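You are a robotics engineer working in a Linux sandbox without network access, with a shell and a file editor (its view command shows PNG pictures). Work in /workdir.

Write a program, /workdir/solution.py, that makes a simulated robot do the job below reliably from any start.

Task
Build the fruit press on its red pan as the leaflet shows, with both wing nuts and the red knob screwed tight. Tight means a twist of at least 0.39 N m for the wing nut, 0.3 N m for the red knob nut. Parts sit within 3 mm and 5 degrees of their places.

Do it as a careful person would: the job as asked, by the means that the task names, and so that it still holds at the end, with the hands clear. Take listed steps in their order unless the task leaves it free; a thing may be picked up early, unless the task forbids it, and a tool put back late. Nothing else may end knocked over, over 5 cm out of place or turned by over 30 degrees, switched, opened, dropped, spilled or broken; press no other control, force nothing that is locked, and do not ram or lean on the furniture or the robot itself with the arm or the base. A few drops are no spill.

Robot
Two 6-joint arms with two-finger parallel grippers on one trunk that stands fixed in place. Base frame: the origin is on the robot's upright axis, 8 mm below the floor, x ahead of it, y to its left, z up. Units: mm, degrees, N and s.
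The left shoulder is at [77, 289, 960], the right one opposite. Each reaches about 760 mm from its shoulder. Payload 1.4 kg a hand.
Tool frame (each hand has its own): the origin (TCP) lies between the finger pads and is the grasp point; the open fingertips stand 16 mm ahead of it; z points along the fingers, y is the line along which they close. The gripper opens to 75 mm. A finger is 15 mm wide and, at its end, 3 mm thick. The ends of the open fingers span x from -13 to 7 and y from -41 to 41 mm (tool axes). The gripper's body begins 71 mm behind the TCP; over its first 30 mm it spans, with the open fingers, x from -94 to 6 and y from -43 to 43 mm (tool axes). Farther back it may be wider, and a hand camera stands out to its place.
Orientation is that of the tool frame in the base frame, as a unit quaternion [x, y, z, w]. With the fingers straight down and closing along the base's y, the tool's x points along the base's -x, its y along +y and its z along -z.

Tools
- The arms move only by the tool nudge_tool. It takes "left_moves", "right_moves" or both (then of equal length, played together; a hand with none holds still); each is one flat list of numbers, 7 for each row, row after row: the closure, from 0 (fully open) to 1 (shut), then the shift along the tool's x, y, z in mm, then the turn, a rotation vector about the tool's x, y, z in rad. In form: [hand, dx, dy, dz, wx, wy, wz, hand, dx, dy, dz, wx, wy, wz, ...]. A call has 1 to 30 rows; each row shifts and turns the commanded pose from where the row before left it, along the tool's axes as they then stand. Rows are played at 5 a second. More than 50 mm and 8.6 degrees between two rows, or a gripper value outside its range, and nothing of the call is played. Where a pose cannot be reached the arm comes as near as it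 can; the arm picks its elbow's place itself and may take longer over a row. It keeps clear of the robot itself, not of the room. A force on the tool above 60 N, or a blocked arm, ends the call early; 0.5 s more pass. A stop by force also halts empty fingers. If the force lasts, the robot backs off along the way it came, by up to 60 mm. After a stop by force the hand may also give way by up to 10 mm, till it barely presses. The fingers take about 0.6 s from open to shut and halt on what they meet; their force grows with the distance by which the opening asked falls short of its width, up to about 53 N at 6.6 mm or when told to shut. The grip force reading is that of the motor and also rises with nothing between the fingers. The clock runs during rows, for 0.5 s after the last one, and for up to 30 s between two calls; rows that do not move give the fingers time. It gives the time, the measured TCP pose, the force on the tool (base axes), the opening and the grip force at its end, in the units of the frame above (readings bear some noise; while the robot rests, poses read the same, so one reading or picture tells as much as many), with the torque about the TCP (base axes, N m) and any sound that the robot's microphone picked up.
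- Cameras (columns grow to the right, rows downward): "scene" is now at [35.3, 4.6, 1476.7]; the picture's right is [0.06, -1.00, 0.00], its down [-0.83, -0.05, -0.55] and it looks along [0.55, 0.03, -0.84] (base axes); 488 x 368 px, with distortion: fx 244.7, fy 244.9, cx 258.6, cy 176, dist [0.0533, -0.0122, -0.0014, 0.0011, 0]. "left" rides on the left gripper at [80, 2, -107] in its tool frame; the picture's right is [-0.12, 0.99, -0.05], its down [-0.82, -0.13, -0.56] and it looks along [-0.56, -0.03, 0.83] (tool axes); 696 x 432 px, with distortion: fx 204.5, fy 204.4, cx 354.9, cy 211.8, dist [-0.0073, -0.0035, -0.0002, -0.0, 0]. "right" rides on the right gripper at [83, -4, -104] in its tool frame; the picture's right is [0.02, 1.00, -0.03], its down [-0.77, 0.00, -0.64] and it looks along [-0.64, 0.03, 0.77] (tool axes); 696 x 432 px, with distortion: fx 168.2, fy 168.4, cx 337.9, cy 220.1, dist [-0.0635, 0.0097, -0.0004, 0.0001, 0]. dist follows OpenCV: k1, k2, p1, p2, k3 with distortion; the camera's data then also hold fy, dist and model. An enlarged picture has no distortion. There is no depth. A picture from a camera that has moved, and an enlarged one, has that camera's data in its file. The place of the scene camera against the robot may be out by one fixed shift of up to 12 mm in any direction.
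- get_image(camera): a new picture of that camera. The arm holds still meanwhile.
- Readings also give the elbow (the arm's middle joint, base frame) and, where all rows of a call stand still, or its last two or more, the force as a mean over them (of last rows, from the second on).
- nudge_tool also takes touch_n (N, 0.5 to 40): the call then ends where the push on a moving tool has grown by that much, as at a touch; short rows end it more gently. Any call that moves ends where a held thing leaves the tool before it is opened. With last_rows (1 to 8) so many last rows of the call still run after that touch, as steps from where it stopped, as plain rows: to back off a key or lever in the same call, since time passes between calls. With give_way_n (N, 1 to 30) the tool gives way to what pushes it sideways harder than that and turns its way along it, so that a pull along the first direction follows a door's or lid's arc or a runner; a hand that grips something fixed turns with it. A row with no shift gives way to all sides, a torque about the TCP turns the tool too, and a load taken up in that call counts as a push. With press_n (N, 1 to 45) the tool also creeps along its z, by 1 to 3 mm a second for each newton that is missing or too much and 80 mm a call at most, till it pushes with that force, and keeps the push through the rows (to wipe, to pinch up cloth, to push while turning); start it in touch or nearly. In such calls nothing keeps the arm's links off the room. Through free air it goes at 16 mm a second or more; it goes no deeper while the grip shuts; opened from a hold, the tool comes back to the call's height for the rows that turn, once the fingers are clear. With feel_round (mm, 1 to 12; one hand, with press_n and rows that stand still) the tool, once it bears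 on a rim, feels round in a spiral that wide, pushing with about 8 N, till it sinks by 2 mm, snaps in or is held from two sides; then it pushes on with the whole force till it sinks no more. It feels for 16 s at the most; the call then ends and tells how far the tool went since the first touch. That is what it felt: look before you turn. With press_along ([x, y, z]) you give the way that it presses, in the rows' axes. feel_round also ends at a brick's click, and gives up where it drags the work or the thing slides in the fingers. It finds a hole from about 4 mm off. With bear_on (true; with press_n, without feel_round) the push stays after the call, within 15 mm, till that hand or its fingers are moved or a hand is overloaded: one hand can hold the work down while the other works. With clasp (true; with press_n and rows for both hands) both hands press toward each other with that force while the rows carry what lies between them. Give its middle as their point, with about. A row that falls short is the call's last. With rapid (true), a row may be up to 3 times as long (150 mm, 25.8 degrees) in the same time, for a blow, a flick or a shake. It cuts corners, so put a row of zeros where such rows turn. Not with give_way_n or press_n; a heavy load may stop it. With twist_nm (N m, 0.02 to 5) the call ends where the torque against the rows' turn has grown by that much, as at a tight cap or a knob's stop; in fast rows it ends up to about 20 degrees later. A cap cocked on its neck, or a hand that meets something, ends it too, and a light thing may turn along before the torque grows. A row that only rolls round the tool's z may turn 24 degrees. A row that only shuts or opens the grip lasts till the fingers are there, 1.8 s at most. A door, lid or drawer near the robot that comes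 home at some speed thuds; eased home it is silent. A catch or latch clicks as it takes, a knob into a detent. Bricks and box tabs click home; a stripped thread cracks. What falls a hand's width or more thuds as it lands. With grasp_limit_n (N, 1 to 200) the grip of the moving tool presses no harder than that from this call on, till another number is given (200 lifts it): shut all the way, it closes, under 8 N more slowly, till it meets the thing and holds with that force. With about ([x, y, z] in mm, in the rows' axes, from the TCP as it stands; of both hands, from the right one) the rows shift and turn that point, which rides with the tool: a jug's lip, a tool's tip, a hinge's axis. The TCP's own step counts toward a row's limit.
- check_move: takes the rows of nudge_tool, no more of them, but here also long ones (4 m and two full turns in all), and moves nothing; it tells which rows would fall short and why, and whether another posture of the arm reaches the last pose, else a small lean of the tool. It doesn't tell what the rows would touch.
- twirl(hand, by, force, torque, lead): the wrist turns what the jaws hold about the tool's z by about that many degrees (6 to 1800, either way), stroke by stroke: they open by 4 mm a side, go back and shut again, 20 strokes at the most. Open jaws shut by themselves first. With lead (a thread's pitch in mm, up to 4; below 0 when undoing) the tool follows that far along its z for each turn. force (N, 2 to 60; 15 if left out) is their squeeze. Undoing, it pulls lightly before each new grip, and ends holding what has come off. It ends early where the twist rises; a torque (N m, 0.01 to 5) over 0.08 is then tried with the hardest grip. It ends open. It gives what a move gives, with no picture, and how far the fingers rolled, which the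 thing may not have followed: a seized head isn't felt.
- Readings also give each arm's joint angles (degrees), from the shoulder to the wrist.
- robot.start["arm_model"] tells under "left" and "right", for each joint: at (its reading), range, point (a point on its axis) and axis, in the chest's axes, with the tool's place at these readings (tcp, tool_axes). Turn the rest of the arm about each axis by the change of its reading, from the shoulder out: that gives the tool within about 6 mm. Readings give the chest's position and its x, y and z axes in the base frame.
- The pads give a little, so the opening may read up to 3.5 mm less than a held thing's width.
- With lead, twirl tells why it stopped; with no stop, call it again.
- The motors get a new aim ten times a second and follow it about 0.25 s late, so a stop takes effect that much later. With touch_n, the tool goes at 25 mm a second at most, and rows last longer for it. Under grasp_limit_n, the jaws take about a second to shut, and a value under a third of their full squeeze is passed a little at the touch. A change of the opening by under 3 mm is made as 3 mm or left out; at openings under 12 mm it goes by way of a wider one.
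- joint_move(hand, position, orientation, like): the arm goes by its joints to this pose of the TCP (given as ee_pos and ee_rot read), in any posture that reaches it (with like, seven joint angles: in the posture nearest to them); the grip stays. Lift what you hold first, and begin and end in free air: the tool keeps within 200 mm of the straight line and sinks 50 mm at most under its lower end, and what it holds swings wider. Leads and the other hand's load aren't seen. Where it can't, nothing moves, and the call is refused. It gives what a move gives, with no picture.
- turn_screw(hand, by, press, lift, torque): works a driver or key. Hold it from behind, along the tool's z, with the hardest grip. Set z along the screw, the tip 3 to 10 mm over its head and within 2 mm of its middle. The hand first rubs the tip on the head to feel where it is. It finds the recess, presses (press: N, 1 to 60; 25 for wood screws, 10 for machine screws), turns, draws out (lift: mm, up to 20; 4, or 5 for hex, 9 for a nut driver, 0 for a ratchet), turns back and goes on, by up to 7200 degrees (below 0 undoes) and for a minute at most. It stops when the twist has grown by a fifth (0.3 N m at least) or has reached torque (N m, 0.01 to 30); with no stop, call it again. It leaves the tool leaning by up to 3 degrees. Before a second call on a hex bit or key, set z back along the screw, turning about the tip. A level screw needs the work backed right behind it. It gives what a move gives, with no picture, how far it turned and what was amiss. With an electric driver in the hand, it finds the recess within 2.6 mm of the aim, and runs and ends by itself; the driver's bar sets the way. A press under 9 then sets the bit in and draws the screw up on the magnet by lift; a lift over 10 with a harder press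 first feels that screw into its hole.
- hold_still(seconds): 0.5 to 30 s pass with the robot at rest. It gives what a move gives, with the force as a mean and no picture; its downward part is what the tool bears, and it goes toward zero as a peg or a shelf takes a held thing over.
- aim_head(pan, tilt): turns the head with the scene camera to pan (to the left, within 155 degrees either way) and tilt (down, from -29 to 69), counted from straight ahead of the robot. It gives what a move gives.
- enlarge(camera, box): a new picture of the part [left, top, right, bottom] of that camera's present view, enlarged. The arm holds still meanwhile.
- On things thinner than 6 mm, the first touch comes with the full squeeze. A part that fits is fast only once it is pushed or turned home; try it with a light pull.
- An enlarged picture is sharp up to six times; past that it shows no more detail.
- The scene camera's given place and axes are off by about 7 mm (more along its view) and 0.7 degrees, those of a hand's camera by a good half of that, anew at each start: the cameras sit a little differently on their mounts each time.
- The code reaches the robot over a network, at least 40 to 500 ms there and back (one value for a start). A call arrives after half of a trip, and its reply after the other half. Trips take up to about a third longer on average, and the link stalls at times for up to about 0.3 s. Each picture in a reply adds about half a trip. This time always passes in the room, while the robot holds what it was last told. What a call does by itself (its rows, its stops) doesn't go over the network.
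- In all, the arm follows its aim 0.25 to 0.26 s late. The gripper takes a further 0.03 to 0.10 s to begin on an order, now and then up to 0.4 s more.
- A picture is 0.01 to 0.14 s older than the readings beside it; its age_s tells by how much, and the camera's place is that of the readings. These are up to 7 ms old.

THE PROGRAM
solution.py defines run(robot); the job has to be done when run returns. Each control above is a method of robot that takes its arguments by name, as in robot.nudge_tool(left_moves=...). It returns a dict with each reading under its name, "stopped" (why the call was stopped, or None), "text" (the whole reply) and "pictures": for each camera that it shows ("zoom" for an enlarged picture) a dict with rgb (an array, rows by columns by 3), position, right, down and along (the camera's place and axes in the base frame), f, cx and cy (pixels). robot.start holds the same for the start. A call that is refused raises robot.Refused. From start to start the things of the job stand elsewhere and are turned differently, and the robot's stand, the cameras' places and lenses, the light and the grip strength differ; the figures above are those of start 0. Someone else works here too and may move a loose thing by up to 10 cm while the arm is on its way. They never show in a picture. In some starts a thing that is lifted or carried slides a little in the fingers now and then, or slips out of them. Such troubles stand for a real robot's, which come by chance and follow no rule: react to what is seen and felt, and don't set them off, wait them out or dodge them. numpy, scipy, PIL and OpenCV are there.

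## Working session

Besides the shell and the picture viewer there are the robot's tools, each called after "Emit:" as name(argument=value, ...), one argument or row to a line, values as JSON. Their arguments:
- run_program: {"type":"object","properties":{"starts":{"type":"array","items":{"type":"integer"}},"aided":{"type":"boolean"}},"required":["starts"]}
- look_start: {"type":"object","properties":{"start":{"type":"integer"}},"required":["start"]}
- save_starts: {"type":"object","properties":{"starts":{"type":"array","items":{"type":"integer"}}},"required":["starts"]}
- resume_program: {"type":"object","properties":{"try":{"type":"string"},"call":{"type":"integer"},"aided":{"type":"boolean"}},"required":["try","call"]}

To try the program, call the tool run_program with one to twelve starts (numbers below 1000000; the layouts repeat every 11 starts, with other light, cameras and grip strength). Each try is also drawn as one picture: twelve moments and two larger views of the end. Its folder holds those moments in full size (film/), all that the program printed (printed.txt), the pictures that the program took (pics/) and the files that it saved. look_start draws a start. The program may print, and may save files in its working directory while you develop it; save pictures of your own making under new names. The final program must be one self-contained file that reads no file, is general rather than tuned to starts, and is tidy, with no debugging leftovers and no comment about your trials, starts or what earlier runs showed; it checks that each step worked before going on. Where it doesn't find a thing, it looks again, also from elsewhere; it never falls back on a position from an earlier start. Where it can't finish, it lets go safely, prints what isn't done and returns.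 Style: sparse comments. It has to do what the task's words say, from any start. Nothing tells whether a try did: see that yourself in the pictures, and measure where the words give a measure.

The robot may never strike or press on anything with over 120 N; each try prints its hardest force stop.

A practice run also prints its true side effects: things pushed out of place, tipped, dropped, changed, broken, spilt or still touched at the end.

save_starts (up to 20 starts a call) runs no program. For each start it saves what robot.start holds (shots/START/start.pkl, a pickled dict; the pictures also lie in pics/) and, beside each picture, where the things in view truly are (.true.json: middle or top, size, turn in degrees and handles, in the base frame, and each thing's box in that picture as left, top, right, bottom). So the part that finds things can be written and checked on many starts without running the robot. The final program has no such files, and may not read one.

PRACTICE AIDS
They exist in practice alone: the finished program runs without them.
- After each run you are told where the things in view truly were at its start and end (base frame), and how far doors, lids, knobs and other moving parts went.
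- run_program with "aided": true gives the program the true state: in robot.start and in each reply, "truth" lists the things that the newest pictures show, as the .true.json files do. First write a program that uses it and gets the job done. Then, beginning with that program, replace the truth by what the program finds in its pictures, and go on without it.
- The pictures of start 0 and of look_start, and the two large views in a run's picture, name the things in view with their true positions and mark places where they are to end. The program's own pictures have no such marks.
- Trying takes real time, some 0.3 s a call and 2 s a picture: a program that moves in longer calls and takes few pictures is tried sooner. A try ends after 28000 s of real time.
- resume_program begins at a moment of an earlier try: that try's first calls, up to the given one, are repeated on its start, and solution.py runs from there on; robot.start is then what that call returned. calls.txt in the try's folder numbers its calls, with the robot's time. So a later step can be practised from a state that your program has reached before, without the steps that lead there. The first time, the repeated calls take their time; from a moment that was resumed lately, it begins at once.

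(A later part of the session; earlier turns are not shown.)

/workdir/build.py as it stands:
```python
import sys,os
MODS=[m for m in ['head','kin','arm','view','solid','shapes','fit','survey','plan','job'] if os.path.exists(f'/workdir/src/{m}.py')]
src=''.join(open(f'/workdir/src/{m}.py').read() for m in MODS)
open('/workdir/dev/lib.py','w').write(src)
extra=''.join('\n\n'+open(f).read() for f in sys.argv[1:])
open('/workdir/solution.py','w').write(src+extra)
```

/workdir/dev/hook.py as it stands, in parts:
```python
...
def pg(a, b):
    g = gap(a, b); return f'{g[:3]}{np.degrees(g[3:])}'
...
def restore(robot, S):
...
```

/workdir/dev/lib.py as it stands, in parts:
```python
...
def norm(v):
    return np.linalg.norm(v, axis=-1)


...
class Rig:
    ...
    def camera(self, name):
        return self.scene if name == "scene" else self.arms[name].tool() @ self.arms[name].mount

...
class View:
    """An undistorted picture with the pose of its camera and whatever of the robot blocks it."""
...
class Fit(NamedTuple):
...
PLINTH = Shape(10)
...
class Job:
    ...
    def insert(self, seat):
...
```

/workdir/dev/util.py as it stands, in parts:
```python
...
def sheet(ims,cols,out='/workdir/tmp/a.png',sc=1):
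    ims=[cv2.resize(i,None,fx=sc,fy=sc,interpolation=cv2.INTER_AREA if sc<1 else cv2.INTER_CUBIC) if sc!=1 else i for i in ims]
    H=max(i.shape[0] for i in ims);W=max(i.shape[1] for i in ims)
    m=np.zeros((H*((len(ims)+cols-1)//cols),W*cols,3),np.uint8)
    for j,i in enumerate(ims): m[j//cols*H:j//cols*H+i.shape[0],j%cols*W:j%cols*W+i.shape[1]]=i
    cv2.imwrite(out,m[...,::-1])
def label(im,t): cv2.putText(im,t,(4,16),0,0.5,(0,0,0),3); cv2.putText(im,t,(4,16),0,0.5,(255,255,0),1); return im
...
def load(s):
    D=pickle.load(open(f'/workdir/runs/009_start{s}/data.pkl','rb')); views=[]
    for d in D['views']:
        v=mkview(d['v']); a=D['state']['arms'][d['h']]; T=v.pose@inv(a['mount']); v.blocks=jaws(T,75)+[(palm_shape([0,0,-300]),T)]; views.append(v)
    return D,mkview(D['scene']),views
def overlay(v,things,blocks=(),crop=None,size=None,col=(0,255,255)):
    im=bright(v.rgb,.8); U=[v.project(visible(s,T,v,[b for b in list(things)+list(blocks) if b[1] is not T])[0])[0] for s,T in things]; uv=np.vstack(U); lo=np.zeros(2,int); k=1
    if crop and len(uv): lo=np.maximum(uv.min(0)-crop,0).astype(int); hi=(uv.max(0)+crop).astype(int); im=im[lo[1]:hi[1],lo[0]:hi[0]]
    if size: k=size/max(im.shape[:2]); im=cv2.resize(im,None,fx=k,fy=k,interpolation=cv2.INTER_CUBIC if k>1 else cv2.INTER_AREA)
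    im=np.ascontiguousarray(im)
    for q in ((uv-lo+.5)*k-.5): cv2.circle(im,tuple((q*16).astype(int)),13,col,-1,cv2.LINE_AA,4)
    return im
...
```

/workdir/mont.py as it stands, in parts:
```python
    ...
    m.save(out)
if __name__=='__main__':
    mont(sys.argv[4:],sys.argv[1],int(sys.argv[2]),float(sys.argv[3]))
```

```bash
cd /workdir && cat src/job.py dev/hook.py tmp/t8.py dev/util.py dev/tplan.py; ls runs shots tmp
```

```text
HOVER = 8.0
FLAT = [5, 5, 0.01, 0.0001, 0.0001, 0.05]


class Eyes:
    """Everything that is found out by looking."""

    def __init__(self, rig, world):
        self.rig, self.world = rig, world

    def overview(self):
        return mosaic(self.rig, np.vstack([oblong(230, 850, -600, 600, self.world.table + z) for z in (0, 90)]), 950)

    def survey(self):
        rig, world = self.rig, self.world
        shots, scene = tour(rig), self.overview()
        world.clutter = calibrate(rig, shots, scene)
        for arm, _, _, view in shots:
            tool = view.pose @ inv(arm.mount)
            view.blocks = jaws(tool, arm.width) + [(arm.palm, tool)]
        views = [scene] + [view for _, _, _, view in shots]
        world.find_plinth(views)
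        for view in views:
            view.blocks.append((PLINTH, world.plinth))
        world.find_pan(scene, views)
        rig.rebase(world.level(views))
        for kinds in ALIKE[:3]:
            world.find(kinds, views, BENCH, 0.4)
        rig.rebase(world.level(views))
        for least, spare in (0.47, 5), (0.3, 25):
            for kinds in ALIKE:
                world.find(kinds, views, BENCH, least, spare)
        world.tidy()
        world.find_flats(scene)

    def look(self, points, names=("scene", *SIDE)):
        """Enlarged views of the points from those cameras that face them."""
        rig, views = self.rig, []
        blocks = [(PLINTH, self.world.plinth)] + [block for arm in rig.arms.values() for block in arm.blocks()]
        for name in names:
            x, y, depth = apply(inv(rig.camera(name)), points.mean(axis=0))
            if np.all(np.abs([x, y]) * rig.lens[name]["f"] < 0.6 * depth * np.array(rig.lens[name]["size"])):
                views.append(enlarged(rig, name, *box_around(rig, name, points, 6)))
                views[-1].blocks = blocks
        return views

    def anchor(self, views):
        """Follows the press if it has moved, and corrects each view so that the press fits it."""
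        world = self.world
        press, blocks, place = world.press(), world.blocks(*world.built()), world.pan.pose
        places = [place @ upright([0, 0, 0], yaw) for yaw in np.radians([0, -2, 2, -4, 4])]
        start = peaks(scan(press, places, views, 1.5, 10, blocks=blocks, most=150), places, 1.5, 1)[0][1]
        fit = refine(press, start, views, FLAT, blocks, (2, 1.2, 0.7))
        if norm(gap(fit.pose, place) * [1, 1, 1, 0, 0, 90]) > 1 and merit(fit) > 0.15:
            world.move_press(place := fit.pose)
        for view in views:
            seen = refine(press, place, [view], [0.7] * 3 + [0.003] * 3, blocks, (1.5, 0.8, 0.5), view.pose)
            view.pose = place @ inv(seen.pose) @ view.pose
        return fit

    def in_hand(self, arm, thing, views):
        """Where a held part is; it can only have slid and turned between the pads."""
        frame, blocks = arm.tool() @ pose(PAD), self.world.blocks(thing)
        step = 2.5 / norm(thing.corners() - frame[:3, 3]).max()
        tips = np.array([0, 1, -1, 2, -2, 3, -3, 4, -4, 5, -5]) * step
        places = frame @ pose(r=rot_y(tips)) @ inv(frame) @ thing.pose
        axes = frame[:3, ::2].T
        scores = scan(thing.shape, places, views, 1.2, 10, axes, blocks)
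        scores -= 0.003 * (np.hypot(*np.mgrid[-10:11, -10:11]) + np.abs(tips / step)[:, None, None])
        start = peaks(scores, places, 1.2, 1, axes)[0][1]
        return refine(thing.shape, start, views, [3, 1.5, 3, 0.03, 0.06, 0.03], blocks, frame=frame)

    def standing(self, thing, views, place=None):
        """Where a part stands that should be within a few millimetres of a place."""
        place, blocks = thing.pose if place is None else place, self.world.blocks(thing)
        step = 2 / norm(thing.shape.corners[:, :2]).max()
        places = [nudged(place, np.r_[0, 0, 0, 0, 0, k * step]) for k in ((0, -1, 1) if thing.kind in SYMMETRY else (0,))]
        scores = scan(thing.shape, places, views, 1.2, 5, blocks=blocks) - 0.004 * np.hypot(*np.mgrid[-5:6, -5:6])
        return refine(thing.shape, peaks(scores, places, 1.2, 1)[0][1], views, [2, 2, 0.7, 0.004, 0.004, 0.1], blocks)

    def seated(self, thing, place):
        """Where a part is that should have slid down to a place."""
        views = self.look(np.vstack([apply(raised(place, z), thing.shape.corners) for z in (-15, 25)]))
        self.anchor(views)
        blocks, places = self.world.blocks(thing), raised(place, np.arange(0, 27, 1.5))
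        scores = scan(thing.shape, places, views, 1.2, 2, blocks=blocks)
        return refine(thing.shape, peaks(scores, places, 1.2, 1)[0][1], views, [1, 1, 3, 0.03, 0.03, 0.03], blocks)


class Job:
    def __init__(self, robot):
        self.rig, self.world = Rig(robot), World()
        self.eyes = Eyes(self.rig, self.world)
        self.move = self.grip = None

    def tool_for(self, place, height=0.0):
        return raised(place, height) @ self.grip

    def check(self, stopped):
        """After a motion: follows the held part, and complains if it is gone or the arm was stopped."""
        if self.move:
            arm, thing = self.move.arm, self.move.thing
            thing.pose = arm.tool() @ inv(self.grip)
            if not -5 < arm.width - self.move.grasp.width < 3.5:
                raise Trouble(f"the {thing.kind} is not in the fingers as it should be")
        if stopped:
            raise Trouble(f"the arm was stopped ({stopped})")

    def travel(self, arm, target):
        points, load = hand_points(arm, max(arm.width, 75 * (1 - arm.closure))), None
        if self.move and self.move.arm is arm:
            load = self.move.thing
            points = np.vstack([points, apply(inv(self.grip), load.shape.skin)])
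        rows = route(arm, Relief(self.world, load), arm.true_pose(arm.wish), target, points)
        arm.goal = target
        self.check(arm.run(rows))

    def stand_by(self, *but):
        for arm in self.rig.arms.values():
            target = lookout(arm, self.world)
            if arm not in but and norm(gap(target, arm.tool())[:3]) > 70:
                self.travel(arm, target)
                arm.open_to(75)

    def pick(self, move):
        arm, thing, grasp = move.arm, move.thing, move.grasp
        self.stand_by(arm)
        thing.pose = move.source
        height = thing.corners()[:, 2].max() - apply(thing.pose @ grasp.approach, PAD)[2] + 20
        arm.open_to(grasp.opening)
        self.travel(arm, raised(thing.pose, height) @ grasp.approach)
        around = np.vstack([thing.corners() + shift for shift in 10 * polygon(1, 0, 4)])
        fit = self.eyes.standing(thing, self.eyes.look(around, (arm.hand, "scene")))
        if merit(fit) < 0.2:
            raise Trouble(f"the {thing.kind} is no longer where it was")
        thing.pose = fit.pose
        arm.settle(raised(thing.pose, height) @ grasp.approach, 1.5)
        arm.trim()
        self.check(arm.glide(thing.pose @ grasp.approach, 10))
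        arm.open_to(0, 3)
        slip = arm.miss() @ arm.goal[:3, :3] * [1, 0, 1]
        self.move, self.grip = move, grasp.tool @ pose(-slip)
        self.check(None)

    def sight(self, anchored=True):
        """Measures how the part sits in the hand."""
        arm, thing = self.move.arm, self.move.thing
        self.check(None)
        views = self.eyes.look(np.vstack([thing.corners() + shift for shift in [*polygon(12, -25, 4), 5 * UP]]))
        if anchored:
            self.eyes.anchor(views)
        fit = self.eyes.in_hand(arm, thing, views)
        if merit(fit) < 0.15:
            raise Trouble(f"the {thing.kind} can't be seen in the fingers")
        change = norm(apply(fit.pose, thing.shape.corners) - thing.corners()).max()
        thing.pose, self.grip = fit.pose, inv(fit.pose) @ arm.tool()
        return change

    def sink(self, height, speed):
        """Lowers the part to a height above its target; tells how far short of that it stays."""
        arm = self.move.arm
        self.check(arm.glide(self.tool_for(self.move.target, height), speed))
        return -arm.miss()[2]

    def aim(self, height, within=0.8):
        """Holds the part over its target."""
        move = self.move
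        tips = [[-ROD, 0, 0], [ROD, 0, 0]] if move.thing.kind in ("ring", "hoop", "beam") else [[0, 0, 0]]
        move.arm.settle(self.tool_for(move.target, height), within, apply(raised(move.target, height), tips))

    def let_go(self):
        arm, thing, width = self.move.arm, self.move.thing, self.move.grasp.width
        self.move = None
        arm.open_to(ajar(width), 2)
        depth = thing.corners()[:, 2].max() - apply(arm.tool(), PAD)[2]
        self.check(arm.glide(drawn_in(arm, raised(arm.goal, [depth + 22]))[0], 10))

    def put_down(self):
        """Stands the part on the table."""
        move = self.move
        self.travel(move.arm, self.tool_for(move.target, 25))
        self.sight(False)
        self.aim(12, 2)
        self.sink(-2.5, 4)
        self.let_go()
        move.thing.pose = move.target

    def insert(self, seat):
        move = self.move
        self.travel(move.arm, self.tool_for(move.target, seat.entry + HOVER + 6))
        for attempt in range(6):
            if self.sight() > 3:
                self.aim(seat.entry + HOVER, 2)
                self.sight()
            self.aim(seat.entry + HOVER)
            height = max(seat.entry - 10, move.short)
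            if self.sink(height, 4) < 5:
                break
            self.sink(seat.entry + HOVER, 8)
        else:
            raise Trouble(f"the {seat.kind} doesn't go in")
        end = move.short if move.short > 0.5 else -1.5
        for height in np.linspace(height, end, int((height - end) / 40) + 2)[1:]:
            if self.sink(height, 10) > 7:
                raise Trouble(f"the {seat.kind} is stuck")
        self.let_go()

    def fill(self, planner, seat):
        while True:
            move, direct = planner.next_move([thing for thing in self.world.of(seat.kind) if not thing.seat], seat)
            self.pick(move)
            if direct:
                break
            self.put_down()
        self.insert(seat)
        move.thing.pose = move.target
        fit = self.eyes.seated(move.thing, move.target)
        move.thing.pose, move.thing.seat = fit.pose, seat
import pickle, time, traceback, os
np.set_printoptions(precision=1, suppress=True, linewidth=220)
LOG = open('log.txt', 'w', buffering=1); T0 = time.time()
class Spy:
    def __init__(s, robot, n=0): s._r, s.start, s.Refused, s.n, s.t, s.truth = robot, robot.start, robot.Refused, n, 0, None
    def __getattr__(s, name):
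        def call(**k):
            r = getattr(s._r, name)(**k); s.n += 1; s.t = r.get('time_s', s.t); s.last = r
            if r.get('truth'): s.truth = r['truth']
            extra = [l for l in r['text'].split('\n') if not l.startswith(('time_s', 'left_', 'right_', 'chest', 'head pan', 'left joints', 'right joints', 'truth'))]
            if name not in ('enlarge', 'get_image') and (r.get('stopped') or extra): log('  !!', name, r.get('stopped'), str(extra)[:300])
            return r
        return call
SPY = None
def log(*a): print(f'{SPY.n:4d} {SPY.t:5.0f} {time.time()-T0:5.0f}', *a, file=LOG)
def pg(a, b):
    g = gap(a, b); return f'{g[:3]}{np.degrees(g[3:])}'
def after(cls, name, fn):
    old = getattr(cls, name)
    def new(s, *a, **k):
        r = old(s, *a, **k); fn(s, r, *a); return r
    setattr(cls, name, new)
def vd(v): return dict(jpg=cv2.imencode('.jpg', v.rgb, [1, 93])[1], f=v.f, centre=v.centre, pose=v.pose)
def state(job):
    w, rig = job.world, job.rig; m = job.move
    return dict(n=SPY.n, scene=rig.scene, lens=rig.lens, arms={h: {k: v for k, v in a.__dict__.items() if k not in ('rig', 'palm')} for h, a in rig.arms.items()},
        world={k: getattr(w, k) for k in ('size', 'table', 'clutter', 'flats', 'plinth')}, things=[(t.kind, t.pose, t.seat and tuple(t.seat)) for t in w.things], grip=job.grip,
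        move=m and (m.cost, m.arm.hand, w.things.index(m.thing), tuple(m.grasp), *m[4:]))
def save(job, tag=''):
    pickle.dump(state(job), open(f'state{SPY.n}.pkl', 'wb')); log('STATE', SPY.n, tag)
def restore(robot, S):
    job = Job.__new__(Job); rig = job.rig = Rig.__new__(Rig); w = job.world = World(); rig.robot, rig.scene, rig.lens, rig.arms, rig.reply = robot, S['scene'], S['lens'], {}, None
    for h, d in S['arms'].items():
        a = rig.arms[h] = Arm.__new__(Arm); a.__dict__.update(d); a.rig = rig; a.palm = palm_shape(a.mount[:3, 3])
    w.__dict__.update(S['world']); w.resize(w.size)
    for k, p, s in S['things']:
        t = Thing(k, w.shapes[k], p); w.things.append(t)
        t.seat = s and min((x for g in seats(w.size) for x in g if x.kind == k), key=lambda x: norm(x.place[:3, 3] - s[1][:3, 3]))
    m = S['move']; job.move = m and Move(m[0], rig.arms[m[1]], w.things[m[2]], Grasp(*m[3]), *m[4:]); job.grip = S['grip']; job.eyes = Eyes(rig, w)
    return job
JOB = None; VIEWS = []
def keep(tag, thing, fit):
    pickle.dump(dict(views=[vd(v) for v in VIEWS], state=state(JOB), thing=JOB.world.things.index(thing), fit=tuple(fit), truth=SPY.truth), open(f'look{SPY.n}_{tag}.pkl', 'wb'))
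def qual(fit): return f'q{fit.quality:.2f} s{fit.seen:.1f}'
def _look(s, r, *a): VIEWS[:] = r
after(Eyes, 'look', _look)
after(Eyes, 'survey', lambda s, r: log('survey size %.3f' % s.world.size, len(s.world.things), ' '.join(f'{t.kind[:3]}{merit(t.fit):.2f}' for t in s.world.things if hasattr(t, 'fit'))))
after(Eyes, 'anchor', lambda s, r, v: log('    anchor', qual(r), pg(r.pose, s.world.pan.pose)))
after(World, 'move_press', lambda s, r, p: log('    PRESS MOVED', p[:3, 3], np.degrees(yaw_of(p)).round(1)))
after(Eyes, 'in_hand', lambda s, r, a, t, v: (log('    in_hand', qual(r), pg(inv(a.tool()) @ r.pose, inv(a.tool()) @ t.pose)), keep('hand', t, r)))
after(Eyes, 'standing', lambda s, r, t, *a: (log('    standing', qual(r), pg(r.pose, t.pose)), keep('stand', t, r)))
after(Eyes, 'seated', lambda s, r, t, p: (log('  SEATED', t.kind, qual(r), pg(inv(p) @ r.pose, np.eye(4))), keep('seat', t, r)))
after(Planner, 'next_move', lambda s, r, *a: log('MOVE', r[0].thing.kind, r[0].thing.at, r[0].arm.hand, 'direct' if r[1] else 'STAGE', f'cost {r[0].cost:.1f} tilt {np.degrees(np.arcsin(-r[0].grasp.tool[2,0])):.0f} w {r[0].grasp.width:.1f} short {r[0].short:.1f}'))
after(Job, 'pick', lambda s, r, m: log('    gripped', m.arm.width, m.arm.miss(), m.arm.force))
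after(Job, 'aim', lambda s, r, *a: log('    aimed', s.move.arm.miss(), s.move.arm.force))
after(Job, 'sink', lambda s, r, h, *a: log(f'    sink {h:.1f}', s.move.arm.miss(), s.move.arm.force, s.move.arm.width))
def begin(robot, resume=None):
    global SPY, JOB
    S = resume and pickle.load(open(resume, 'rb'))
    SPY = Spy(robot, S['n'] if S else 0)
    JOB = restore(SPY, S) if S else Job(SPY)
    return JOB
def run(robot):
    job=begin(robot)
    try:
        job.eyes.survey(); save(job)
        for group in seats(job.world.size)[:7]:
            P=Planner(job.rig,job.world,group[0].kind)
            for seat in P.order(group):
                job.fill(P,seat); save(job)
    except Exception as e:
        log(traceback.format_exc()); print(repr(e)); save(job)
import sys,pickle; sys.path.insert(0,'/workdir/dev')
from lib import *
np.set_printoptions(precision=2,suppress=True,linewidth=200)
def mkview(d): return View(d['rgb'],d['f'],d['centre'],d['pose'],d['valid'])
def bright(im,g=0.7): return np.clip(255*(im/255.)**g,0,255).astype(np.uint8)
def sheet(ims,cols,out='/workdir/tmp/a.png',sc=1):
    ims=[cv2.resize(i,None,fx=sc,fy=sc,interpolation=cv2.INTER_AREA if sc<1 else cv2.INTER_CUBIC) if sc!=1 else i for i in ims]
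    H=max(i.shape[0] for i in ims);W=max(i.shape[1] for i in ims)
    m=np.zeros((H*((len(ims)+cols-1)//cols),W*cols,3),np.uint8)
    for j,i in enumerate(ims): m[j//cols*H:j//cols*H+i.shape[0],j%cols*W:j%cols*W+i.shape[1]]=i
    cv2.imwrite(out,m[...,::-1])
def label(im,t): cv2.putText(im,t,(4,16),0,0.5,(0,0,0),3); cv2.putText(im,t,(4,16),0,0.5,(255,255,0),1); return im
def ortho(v,O,ex,ey,xr,yr,ppm,step=10,g=0.7):
    xs=np.arange(xr[0],xr[1],1/ppm); ys=np.arange(yr[1],yr[0],-1/ppm)
    P=np.array(O)+xs[None,:,None]*np.array(ex)+ys[:,None,None]*np.array(ey)
    uv=v.project(P)[0].astype(np.float32); im=bright(cv2.remap(v.rgb,uv[...,0],uv[...,1],cv2.INTER_CUBIC),g); o=im.copy()
    for x in range(int(np.ceil(xr[0]/step))*step,int(xr[1]),step):
        u=int(round((x-xr[0])*ppm)); cv2.line(o,(u,0),(u,len(ys)),(255,0,255) if x==0 else (0,255,255),1)
    for y in range(int(np.ceil(yr[0]/step))*step,int(yr[1]),step):
        w=int(round((yr[1]-y)*ppm)); cv2.line(o,(0,w),(len(xs),w),(255,0,255) if y==0 else (0,255,255),1)
    im=cv2.addWeighted(im,.68,o,.32,0); k=step*(1 if step*ppm>=30 else 2)
    for x in range(int(np.ceil(xr[0]/k))*k,int(xr[1]),k): cv2.putText(im,str(x),(int((x-xr[0])*ppm)-8,len(ys)-4),0,0.38,(255,255,0),1)
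    for y in range(int(np.ceil(yr[0]/k))*k,int(yr[1]),k): cv2.putText(im,str(y),(1,int((yr[1]-y)*ppm)+4),0,0.38,(255,255,0),1)
    return im
def load(s):
    D=pickle.load(open(f'/workdir/runs/009_start{s}/data.pkl','rb')); views=[]
    for d in D['views']:
        v=mkview(d['v']); a=D['state']['arms'][d['h']]; T=v.pose@inv(a['mount']); v.blocks=jaws(T,75)+[(palm_shape([0,0,-300]),T)]; views.append(v)
    return D,mkview(D['scene']),views
def overlay(v,things,blocks=(),crop=None,size=None,col=(0,255,255)):
    im=bright(v.rgb,.8); U=[v.project(visible(s,T,v,[b for b in list(things)+list(blocks) if b[1] is not T])[0])[0] for s,T in things]; uv=np.vstack(U); lo=np.zeros(2,int); k=1
    if crop and len(uv): lo=np.maximum(uv.min(0)-crop,0).astype(int); hi=(uv.max(0)+crop).astype(int); im=im[lo[1]:hi[1],lo[0]:hi[0]]
    if size: k=size/max(im.shape[:2]); im=cv2.resize(im,None,fx=k,fy=k,interpolation=cv2.INTER_CUBIC if k>1 else cv2.INTER_AREA)
    im=np.ascontiguousarray(im)
    for q in ((uv-lo+.5)*k-.5): cv2.circle(im,tuple((q*16).astype(int)),13,col,-1,cv2.LINE_AA,4)
    return im
def plot(series,H=130,W=1200):
    ims=[]
    for name,ys in series:
        ys=np.atleast_2d(ys); lo,hi=ys.min()-1e-6,ys.max()+1e-6; im=np.full((H,W,3),255,np.uint8); im[-1]=0
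        for y,c in zip(ys,[(200,0,0),(0,0,220),(0,150,0),(0,0,0)]):
            P=np.c_[np.linspace(5,W-5,len(y)),(hi-y)/(hi-lo)*(H-10)+5].astype(np.int32); cv2.polylines(im,[P],False,c,1,cv2.LINE_AA)
            for p in P: cv2.circle(im,tuple(map(int,p)),2,c,-1)
        ims.append(label(im,f'{name} {lo:.2f}..{hi:.2f}'))
    sheet(ims,1)
def offline(s):
    D=pickle.load(open(f'/workdir/runs/009_start{s}/data.pkl','rb')); W=pickle.load(open(f'/workdir/tmp/w{s}.pkl','rb'))
    class R: start=D['start']
    rig=Rig(R)
    for h,a in rig.arms.items():
        for k in 'offset','base','mount': setattr(a,k,D['state']['arms'][h][k])
    rig.scene=D['state']['scene']; rig.rebase(W['change'])
    w=World(); w.resize(W['size']); w.table=W['table']; w.things=[Thing(k,w.shapes[k],p) for k,p in W['things']]
    w.clutter=W['clutter']; w.tidy(); sv=mkview(D['scene']); sv.rebase(W['change']); w.find_flats(sv); w.sv=sv; w.plinth=pose([[154.8,154.1,155.4,147.9,158.3,156.9,154.3,153.2,160.5,163.1,162.6][s],0,857])
    if s==8: w.things=[t for t in w.things if t.at[0]<820]
    return rig,w
import os; os.environ['OPENBLAS_NUM_THREADS']='1'
import sys,time; sys.path.insert(0,'/workdir/dev')
from util import *
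for s in map(int,sys.argv[1:]):
    rig,w=offline(s); out=[]; t0=time.time(); at={a:a.true_pose(mirrored(a,PARK)) for a in rig.arms.values()}; home=dict(at); n=0
    for group in seats(w.size):
        kind=group[0].kind; P=Planner(rig,w,kind)
        for seat in P.order(group):
            for i in range(3):
                try: m,direct=P.next_move([t for t in w.of(kind) if not t.seat],seat)
                except Trouble as e: out.append(f'{kind} FAIL'); break
                a=m.arm; out.append(f"{kind[:3] if direct else '>'} {a.hand[0]}{m.cost:.0f} t{np.degrees(np.arccos(-m.grasp.tool[2,2])):.0f}"+(f" d{m.short:.0f}" if m.short>1 else ''))
                try:
                    n+=len(route(a,Relief(w),at[a],raised(m.source@m.grasp.approach,35),hand_points(a,m.grasp.opening)))
                    at=dict(home); at[a]=raised(m.target@m.grasp.tool,(seat.entry if direct else 20)+8)
                    n+=len(route(a,Relief(w,m.thing),m.source@m.grasp.approach,at[a],np.vstack([hand_points(a,m.grasp.width),apply(inv(m.grasp.tool),m.thing.shape.skin)])))
                except Trouble: out[-1]+=' NOROUTE'
                m.thing.pose=m.target
                if direct: m.thing.seat=seat; break
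    print(s,f'{time.time()-t0:.0f}s',n,'|'.join(out),flush=True)
runs:
002_start0
003_start0
004_start0
005_start0
005_start2
006_start0
007_start0
008_start0
009_start0
009_start1
009_start10
009_start2
009_start3
009_start4
009_start5
009_start6
009_start7
009_start8
009_start9
010_start0
010_start2
010_start3
011_start3
012_start3
013_start0
013_start3

shots:
0
1
10
2
3
4
5
6
7
8
9

tmp:
a.png
b.png
cal0.pkl
common.py
g.py
g2.py
kin_old.py
m0.png
m1.png
mv.py
o0.txt
o2.txt
px.py
sv0.png
sv1.png
sv10.png
sv2.png
sv3.png
sv4.png
sv5.png
sv6.png
sv7.png
sv8.png
sv9.png
t1.py
t2.py
t3.py
t4.py
t5.py
t6.py
t7.py
t8.py
w0.pkl
w1.pkl
w10.pkl
w2.pkl
w3.pkl
w4.pkl
w5.pkl
w6.pkl
w7.pkl
w8.pkl
w9.pkl
```

View /workdir/start0/pics/000_scene.png

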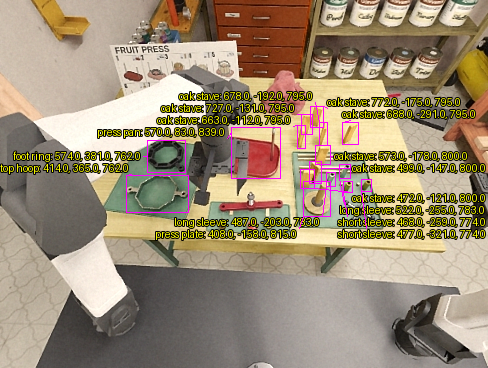

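```bash
cd /workdir && python3 build.py dev/hook.py tmp/t8.py && python3 -c "import solution" && nproc && free -m && df -h /workdir | tail -1
```

```text
2
               total        used        free      shared  buff/cache   available
Mem:            3984         345        3543          13         314        3639
Swap:              0           0           0
/dev/vda        252G  1.9G   80G   3% /
```

Emit:
run_program(
  starts=[0,2],
  aided=true,
)

```text
start 0: the program ran to its end; ended at 245 s after 132 calls; force stops 0; side effects: fp stave is still touched; picture: runs/014_start0/film.png
truly, at the start (base frame, mm): press pan middle [570.0, 83.0, 839.0], turned -96.0 degrees; foot ring middle [574.0, 381.0, 762.0], turned -129.0 degrees; oak stave middle [499.0, -147.0, 800.0], turned -137.0 degrees; oak stave middle [573.0, -178.0, 800.0], turned -81.0 degrees; oak stave middle [472.0, -121.0, 800.0], turned 86.0 degrees; oak stave middle [688.0, -291.0, 795.0], turned 127.0 degrees; oak stave middle [663.0, -112.0, 795.0], turned 3.0 degrees; oak stave middle [727.0, -131.0, 795.0], turned -101.0 degrees; oak stave middle [772.0, -175.0, 795.0], turned 62.0 degrees; oak stave middle [678.0, -192.0, 795.0], turned 173.0 degrees; long sleeve middle [522.0, -255.0, 783.0], turned 155.0 degrees; short sleeve middle [468.0, -259.0, 774.0], turned -105.0 degrees; long sleeve middle [487.0, -203.0, 783.0], turned -140.0 degrees; short sleeve middle [477.0, -321.0, 774.0], turned -8.0 degrees; top hoop middle [414.0, 365.0, 762.0], turned -92.0 degrees; press plate middle [408.0, -158.0, 815.0], turned 114.0 degrees
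truly, at the end (base frame, mm): press pan middle [570.0, 83.0, 839.0], turned -96.0 degrees; foot ring middle [580.0, 81.0, 773.0], turned -96.0 degrees; oak stave middle [612.0, 40.0, 815.0], turned -142.0 degrees; oak stave middle [576.0, -166.0, 802.0], turned -132.0 degrees; oak stave middle [472.0, -121.0, 800.0], turned 86.0 degrees; oak stave middle [688.0, -291.0, 795.0], turned 127.0 degrees; oak stave middle [663.0, -112.0, 795.0], turned 3.0 degrees; oak stave middle [727.0, -131.0, 795.0], turned -101.0 degrees; oak stave middle [772.0, -175.0, 795.0], turned 62.0 degrees; oak stave middle [678.0, -192.0, 795.0], turned 173.0 degrees; long sleeve middle [522.0, -255.0, 783.0], turned 155.0 degrees; short sleeve middle [468.0, -259.0, 774.0], turned -105.0 degrees; long sleeve middle [487.0, -203.0, 783.0], turned -140.0 degrees; short sleeve middle [477.0, -321.0, 774.0], turned -8.0 degrees; top hoop middle [414.0, 365.0, 762.0], turned -92.0 degrees; press plate middle [408.0, -158.0, 815.0], turned 114.0 degrees
Trouble('the stave is not in the fingers as it should be')

start 2: the program ran to its end; ended at 336 s after 188 calls; force stops 0; side effects: fp stave is still touched; picture: runs/014_start2/film.png
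truly, at the start (base frame, mm): press pan middle [496.0, -108.0, 824.0], turned -77.0 degrees; foot ring middle [344.0, 139.0, 746.0], turned 85.0 degrees; oak stave middle [543.0, -373.0, 784.0], turned -70.0 degrees; oak stave middle [422.0, -390.0, 784.0], turned 102.0 degrees; oak stave middle [478.0, -370.0, 784.0], turned 29.0 degrees; oak stave middle [500.0, -514.0, 784.0], turned 85.0 degrees; oak stave middle [655.0, -417.0, 779.0], turned 28.0 degrees; oak stave middle [639.0, -356.0, 779.0], turned 123.0 degrees; oak stave middle [644.0, -535.0, 779.0], turned 29.0 degrees; oak stave middle [674.0, -484.0, 779.0], turned 143.0 degrees; long sleeve middle [442.0, -355.0, 768.0], turned -18.0 degrees; short sleeve middle [492.0, -421.0, 758.0], turned 5.0 degrees; long sleeve middle [431.0, -312.0, 768.0], turned 76.0 degrees; short sleeve middle [458.0, -520.0, 758.0], turned 92.0 degrees; top hoop middle [517.0, 145.0, 746.0], turned 74.0 degrees; press plate middle [365.0, -344.0, 800.0], turned -75.0 degrees
truly, at the end (base frame, mm): press pan middle [496.0, -108.0, 824.0], turned -77.0 degrees; foot ring middle [506.0, -106.0, 758.0], turned 103.0 degrees; oak stave middle [543.0, -373.0, 784.0], turned -70.0 degrees; oak stave middle [557.0, -94.0, 800.0], turned 103.0 degrees; oak stave middle [534.0, -60.0, 800.0], turned -32.0 degrees; oak stave middle [655.0, -417.0, 779.0], turned 28.0 degrees; oak stave middle [639.0, -356.0, 779.0], turned 123.0 degrees; oak stave middle [517.0, -157.0, 821.0], turned 11.0 degrees; oak stave middle [674.0, -484.0, 779.0], turned 143.0 degrees; long sleeve middle [442.0, -355.0, 768.0], turned -18.0 degrees; long sleeve middle [431.0, -312.0, 768.0], turned 76.0 degrees; top hoop middle [517.0, 145.0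, 746.0], turned 74.0 degrees; press plate middle [365.0, -344.0, 800.0], turned -75.0 degrees; screw beam middle [345.0, -147.0, 791.0], turned 90.0 degrees; cross handle middle [357.0, -478.0, 744.0], turned -112.0 degrees; wing nut middle [282.0, -78.0, 749.0], turned 107.0 degrees
Trouble("the stave doesn't go in")
```

```bash
cd /workdir && cat runs/014_start0/log.txt | cut -c1-170; echo; cat runs/014_start2/log.txt | cut -c1-170
```

```text
  56    91   157 survey size 0.999 21 pan0.65 hoo0.62 rin0.61 pla0.69 bea0.61 han0.54 kno0.72 nut0.60 nut0.54 sta0.67 sta0.62 sta0.61 sta0.60 sta0.61 sta0.60 sta0.60 sta0
  56    91   157 STATE 56 
  56    91   157 MOVE ring [566.2 379.8 750.5] left direct cost 0.7 tilt 38 w 17.6 short 0.0
  62   134   180     standing q0.82 s1.9 [-0.2 -0.2  0.2][ 0.1 -0.   0. ]
  65   139   184     gripped 17.5 [ 0.9 -0.2  0.2] [-0.6  0.3  2. ]
  69   144   192     anchor q0.58 s1.4 [0.2 0.4 0. ][0.  0.  0.1]
  69   144   192     in_hand q0.64 s2.3 [ 3.3 -0.3  2.3][0.2 0.5 0.2]
  72   150   197     aimed [ 1.1  0.3 -0.4] [ 0.9 -0.6 -0.9]
  75   150   199     anchor q0.49 s1.4 [-0.1 -0.2  0. ][ 0. -0.  0.]
  75   150   199     in_hand q0.50 s2.2 [-1.3  1.6  1.9][-0.6  0.1 -0. ]
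  79   158   206     aimed [ 0.1  0.5 -0.8] [ 0.4 -0.2 -1.7]
  80   160   209     sink 153.9 [-0.1 -0.5 -8. ] [-1.8  1.5  0.5] 17.0
  81   162   210     sink 171.9 [0.1 0.  0.7] [-0.8  0.8 -2.6] 17.0
  84   162   212     PRESS MOVED [573.8  80.7 760.8] 84.8
  84   162   212     anchor q0.56 s1.4 [0. 0. 0.][-0.  0.  0.]
  84   162   213     in_hand q0.62 s2.2 [ 0.3 -1.2 -1.1][ 0.   0.  -0.2]
  88   170   219     aimed [0.8 0.1 0.8] [-2.7  1.7 -3.4]
  89   172   221     sink 153.9 [ 0.5  0.1 -0.9] [-0.2 -0.2 -1. ] 17.0
  90   174   223     sink 115.1 [0.2 0.  0.1] [-0.2  0.2 -1.4] 17.0
  91   176   225     sink 76.2 [-0.5 -0.  -2.3] [-0.2  0.6 -1.9] 17.0
  92   178   227     sink 37.4 [-0.6 -0.3 -2.7] [ 0.   0.1 -2.4] 17.0
  93   180   229     sink -1.5 [-0.7 -0.  -2.8] [-0.8  0.  -0.8] 17.0
  98   182   235     PRESS MOVED [573.   80.2 760.8] 82.6
  98   182   235     anchor q0.56 s1.4 [0. 0. 0.][-0. -0. -0.]
  98   182   235   SEATED ring q0.78 s2.2 [-0.5 -0.7  0.4][ 0.1 -0.1 -0.2]
  98   182   235 STATE 98 
  98   182   238 MOVE stave [ 490.5 -147.8  749.4] left direct cost 2.1 tilt 45 w 32.0 short 0.0
 102   192   245     standing q0.80 s1.4 [-0.1 -0.1 -0.3][ 0.1 -0.1  0.1]
 106   200   250     gripped 30.8 [-0.6  1.1 -0.3] [-0.5  0.3  0.4]
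 110   205   258     anchor q0.63 s2.0 [0.1 0.2 0. ][-0.  -0.  -0.2]
 110   205   258     in_hand q0.83 s2.0 [2.3 0.7 3.2][-0.2  0.2 -0.4]
 111   207   260     aimed [-0.5  0.  -4.8] [ 0.1 -0.9 -0.1]
 114   207   262     anchor q0.63 s2.0 [ 0.  -0.2  0. ][-0.  -0.  -0.2]
 114   207   263     in_hand q0.82 s2.0 [-0.2 -0.4  0.2][0.  0.1 0. ]
 116   212   266     aimed [ 0.1  0.3 -0.5] [-1.   0.2 -0.4]
 117   214   269     sink 3.3 [-0.   0.1  0.4] [-0.3  0.9 -0.6] 30.8
 118   215   270     sink -1.5 [-0.2  0.1 -2.2] [-0.4  1.7  2.5] 30.8
 123   218   276     anchor q0.64 s2.0 [-0.1 -0.2  0. ][-0.  -0.  -0.1]
 123   218   276   SEATED stave q0.82 s2.0 [ 0.3 -0.1  0.9][0.1 0.  0.3]
 123   218   276 STATE 123 
 123   218   286 MOVE stave [ 565.1 -179.7  749.2] right direct cost 10.7 tilt 53 w 32.0 short 2.2
 129   240   298     standing q0.78 s1.7 [-0.2  0.   0.2][-0.  -0.2 -1. ]
 132   245   302 Traceback (most recent call last):
  File "solution.py", line 1904, in run
    job.fill(P,seat); save(job)
    ~~~~~~~~^^^^^^^^
  File "solution.py", line 1823, in fill
    self.pick(move)
    ~~~~~~~~~^^^^^^
  File "solution.py", line 1853, in new
    r = old(s, *a, **k); fn(s, r, *a); return r
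  File "solution.py", line 1755, in pick
    self.check(None)
    ~~~~~~~~~~^^^^^^
  File "solution.py", line 1717, in check
    raise Trouble(f"the {thing.kind} is not in the fingers as it should be")
<run_path>.Trouble: the stave is not in the fingers as it should be

 132   245   302 STATE 132 

  60    98   166 survey size 1.011 21 pan0.63 rin0.64 hoo0.57 pla0.70 bea0.63 han0.52 kno0.74 nut0.54 nut0.53 sta0.65 sta0.64 sta0.64 sta0.64 sta0.63 sta0.62 sta0.60 sta0
  60    98   166 STATE 60 
  60    98   167 MOVE ring [335.2 143.7 736.6] right direct cost 0.6 tilt 38 w 17.8 short 0.0
  67   147   192     standing q0.79 s1.0 [-0.1 -0.2  0.2][ 0.1 -0.   0. ]
  70   153   195     gripped 17.6 [-0.4  0.2 -0.4] [-0.7  0.5  0.3]
  74   157   203     anchor q0.59 s1.2 [-0.7 -0.6 -0. ][ 0.   0.  -0.1]
  74   157   203     in_hand q0.66 s2.0 [-0.2  0.5  1.7][ 0.1 -0.3 -0.1]
  78   166   210     aimed [0.4 0.4 1.9] [-0.3  0.1 -2. ]
  79   168   213     sink 155.9 [-0.2  0.6 -0.3] [ 2.9  0.4 -0.7] 17.6
  80   170   215     sink 116.5 [-0.1  1.1  0.6] [ 0.2  0.8 -1.8] 17.6
  81   172   217     sink 77.2 [-0.7  1.4  0.2] [-0.1 -0.2 -2.1] 17.6
  82   175   219     sink 37.8 [-0.8  1.4 -0.4] [ 0.3 -0.3 -1.8] 17.6
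  83   177   221     sink -1.5 [-1.1  0.8 -1.7] [-0.2  0.2 -2.7] 17.6
  88   180   226     anchor q0.54 s1.3 [ 0.4 -0.1  0. ][ 0.  -0.   0.5]
  88   180   226   SEATED ring q0.56 s1.8 [-1.   0.1 -0.4][ 0.3  0.3 -0.1]
  88   180   226 STATE 88 
  88   180   230 MOVE stave [ 417.1 -384.6  735.2] right direct cost 0.7 tilt 23 w 32.4 short 0.0
  92   191   237     standing q0.63 s1.8 [ 0.7 -0.9 -0.1][-0.1  0.2 -0.2]
  96   199   243     gripped 31.2 [ 0.1 -0.2  0.5] [ 0.1 -0.9 -0.1]
 100   204   252     anchor q0.55 s1.7 [ 0.1 -0.3  0. ][ 0.  -0.   0.1]
 100   204   252     in_hand q0.61 s2.3 [ 0.9 -0.2  2.2][ 0.1  0.4 -0.3]
 101   207   254     aimed [ 0.4  0.1 -0.6] [ 0.7  0.3 -0.8]
 102   210   256     sink 3.5 [-0.   0.3 -1.9] [-0.5  0.4  0.8] 31.2
 103   211   258     sink -1.5 [ 0.5  0.6 -1.5] [ 0.6 -0.4 -0.4] 31.2
 108   214   263     anchor q0.54 s1.7 [ 0.1 -0.3  0. ][ 0.  -0.   0.3]
 108   214   263   SEATED stave q0.68 s2.5 [ 0.2 -0.6  0.7][-0.2  0.2 -0.2]
 108   214   263 STATE 108 
 108   214   264 MOVE stave [ 472.2 -364.2  735.2] right direct cost 2.1 tilt 30 w 11.1 short 0.0
 112   221   268     standing q0.71 s1.8 [-0.3  0.2  0.2][-0.   0.1  0.9]
 115   227   272     gripped 10.4 [ 0.3 -0.6 -0.1] [-1.5  0.4  0.5]
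 119   232   280     anchor q0.55 s1.9 [-0.  -0.3  0. ][ 0.  -0.   0.2]
 119   232   281     in_hand q0.69 s2.3 [ 0.8 -0.3  0.5][ 0.8  0.6 -0.1]
 123   241   288     aimed [-0.6  0.9 -1.1] [-0.2  0.5  0.4]
 124   243   290     sink 3.5 [-1.   1.6  0.8] [ 0.  -0.2  0.6] 10.4
 125   245   291     sink -1.5 [-1.   1.8 -1.5] [1.8 0.1 4.4] 10.4
 130   248   297     anchor q0.54 s1.9 [-0.1 -0.4  0. ][ 0.  -0.   0.2]
 130   248   298   SEATED stave q0.74 s2.2 [ 0.4 -0.1  0.6][-0.1  0.   0. ]
 130   248   298 STATE 130 
 130   248   298 MOVE stave [ 639.6 -527.3  730.4] right direct cost 1.6 tilt 60 w 11.1 short 0.0
 134   256   304     standing q0.69 s2.0 [ 1.2 -1.  -0.9][-0.2 -0.2  0.3]
 138   264   309     gripped 10.4 [-0.4 -0.8 -0.4] [-1.3  1.1  0.4]
 142   271   319     anchor q0.51 s2.0 [-0.2 -0.2  0. ][ 0. -0.  0.]
 142   271   319     in_hand q0.70 s1.9 [-0.7  2.3 -1.7][-0.   0.3 -0.2]
 143   274   321     aimed [ 0.5 -0.1 -0.5] [ 0.6 -0.4 -0.1]
 146   274   324     anchor q0.53 s2.0 [ 0.  -0.3  0. ][ 0. -0.  0.]
 146   274   325     in_hand q0.70 s1.8 [-0.2 -1.5 -0.1][0.2 0.1 0. ]
 147   277   327     aimed [ 0.3  0.3 -0.4] [-0.5 -0.5 -0.5]
 148   279   330     sink 3.5 [-0.8  0.3 -7.3] [-4.8 -1.2  5.5] 10.4
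 149   281   332     sink 21.5 [-0.2  0.2  0.7] [-0.2 -0.8 -1.7] 10.4
 152   281   335     anchor q0.49 s2.0 [ 0.3 -0.2  0. ][ 0.  -0.  -0.1]
 152   281   336     in_hand q0.70 s1.8 [ 0.1  1.1 -0.3][-2.3 -0.3 -0.9]
 153   284   338     aimed [-0.2  0.6 -0.4] [-0.7 -0.2 -0.4]
 154   287   341     sink 3.5 [-0.1  0.8 -7. ] [-3.2 -1.3  5.8] 10.4
 155   289   344     sink 21.5 [-0.8  0.1 -0. ] [-0.4  0.4 -1.3] 10.4
 158   289   347     anchor q0.48 s2.0 [ 0.3 -0.1  0. ][ 0. -0. -0.]
 158   289   347     in_hand q0.70 s1.8 [ 0.2  0.  -0.5][-0.1  0.4  0.2]
 161   296   353     aimed [-0.2 -0.2 -1.1] [ 0.4 -0.8 -0.5]
 162   298   355     sink 3.5 [ 0.   0.4 -7.3] [-5.9 -1.8  6.1] 10.4
 163   300   358     sink 21.5 [0.7 0.4 0.8] [ 1.4  1.3 -1.1] 10.4
 166   300   361     anchor q0.49 s2.0 [0.2 0.1 0. ][ 0.  -0.   0.2]
 166   300   361     in_hand q0.70 s1.8 [-0.2  0.5 -0. ][-0.1 -0.1 -0. ]
 170   309   369     aimed [ 1.2 -0.7  0.8] [0.6 0.9 0.2]
 171   311   372     sink 3.5 [ 0.6 -0.8 -6.9] [-5.2 -1.2  5.9] 10.4
 172   313   375     sink 21.5 [ 0.4 -1.1  1.6] [-0.2 -0.6 -0.7] 10.4
 175   313   378     anchor q0.51 s2.0 [0.2 0.  0. ][ 0.  -0.  -0.1]
 175   313   378     in_hand q0.67 s1.8 [ 0.3 -1.2  0.3][ 0.1 -0.2 -0.1]
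 177   318   382     aimed [ 0.   0.1 -0.2] [-0.4 -0.1  1. ]
 178   321   385     sink 3.5 [ 0.  -0.  -6.9] [-4.6 -0.8  6.6] 10.4
 179   322   387     sink 21.5 [0.5 0.1 0. ] [-0.1 -0.1  0. ] 10.4
 182   322   390     anchor q0.51 s2.0 [0.2 0.  0. ][ 0.  -0.  -0.2]
 182   322   391     in_hand q0.69 s1.8 [0.1 0.3 0.1][ 0.  -0.   0.2]
 186   331   401     aimed [ 0.4 -0.1  0.2] [-0.4 -0.5  0.8]
 187   334   404     sink 3.5 [-0.   0.4 -6.8] [-6.1 -1.7  5.3] 10.4
 188   336   407     sink 21.5 [0.4 0.1 0.6] [-0.1  0.4 -0.3] 10.4
 188   336   407 Traceback (most recent call last):
  File "solution.py", line 1904, in run
    job.fill(P,seat); save(job)
    ~~~~~~~~^^^^^^^^
  File "solution.py", line 1827, in fill
    self.insert(seat)
    ~~~~~~~~~~~^^^^^^
  File "solution.py", line 1813, in insert
    raise Trouble(f"the {seat.kind} doesn't go in")
<run_path>.Trouble: the stave doesn't go in

 188   336   407 STATE 188 
```

View /workdir/runs/014_start2/film.png

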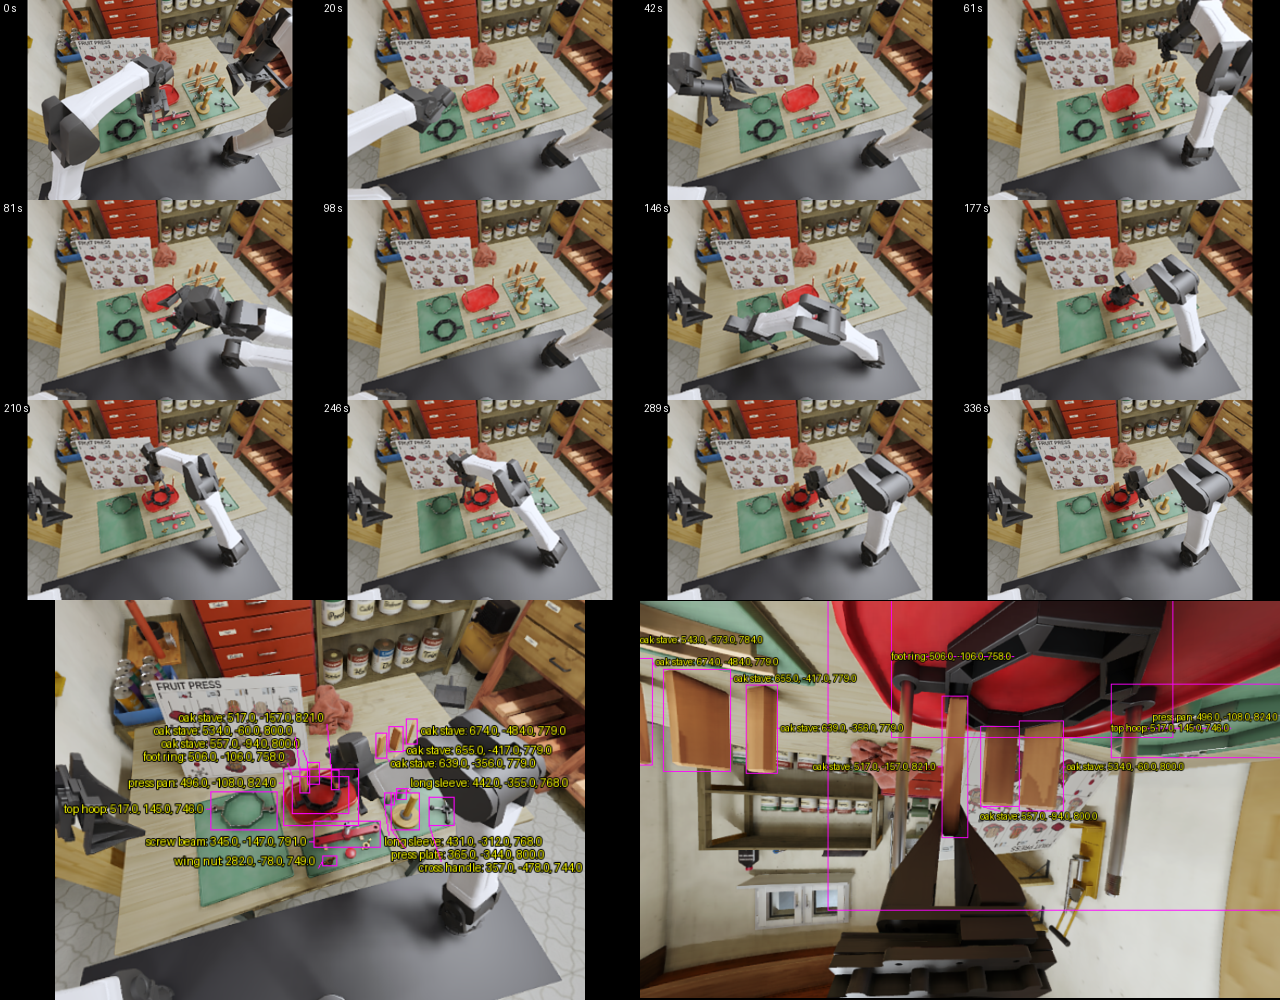

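```bash
cd /workdir && cat > dev/look.py <<'EOF'
import os; os.environ['OPENBLAS_NUM_THREADS']='1'
import sys; sys.path.insert(0,'/workdir/dev')
from util import *
import lib
_src=open('/workdir/dev/hook.py').read()
exec(_src[_src.index('def restore'):_src.index('JOB = None')]); exec(_src[_src.index('def pg'):_src.index('def after')])
def getlook(path):
    D=pickle.load(open(path,'rb')); job=restore(None,D['state']); rig,w=job.rig,job.world
    blocks=[(PLINTH,w.plinth)]+[b for a in rig.arms.values() for b in a.blocks()]
    views=[]
    for d in D['views']:
        v=View(cv2.imdecode(d['jpg'],1),d['f'],d['centre'],d['pose']); v.blocks=blocks; v.name=min(['scene','left','right'],key=lambda n:norm(rig.camera(n)[:3,3]-v.eye)); views.append(v)
    return D,job,views,w.things[D['thing']],Fit(*D['fit'])
def draw(path,size=640):
    D,job,views,t,fit=getlook(path); t.pose=fit.pose
    return [label(overlay(v,job.world.blocks(),v.blocks,size=size),v.name+' '+pg(v.pose,job.rig.camera(v.name))) for v in views]
if __name__=='__main__':
    ims=[i for p in sys.argv[2:] for i in draw(f'/workdir/runs/{sys.argv[1]}/look{p}.pkl',int(os.environ.get('SZ',620)))]
    sheet(ims,int(os.environ.get('COLS',3)))
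EOF
ls runs/014_start2/ | head -40; python3 dev/look.py 014_start2 158_hand
```

```text
calls.txt
film
film.png
log.txt
look100_hand.pkl
look108_seat.pkl
look112_stand.pkl
look119_hand.pkl
look130_seat.pkl
look134_stand.pkl
look142_hand.pkl
look146_hand.pkl
look152_hand.pkl
look158_hand.pkl
look166_hand.pkl
look175_hand.pkl
look182_hand.pkl
look67_stand.pkl
look74_hand.pkl
look88_seat.pkl
look92_stand.pkl
pics
printed.txt
solution.py
state108.pkl
state130.pkl
state188.pkl
state60.pkl
state88.pkl
```

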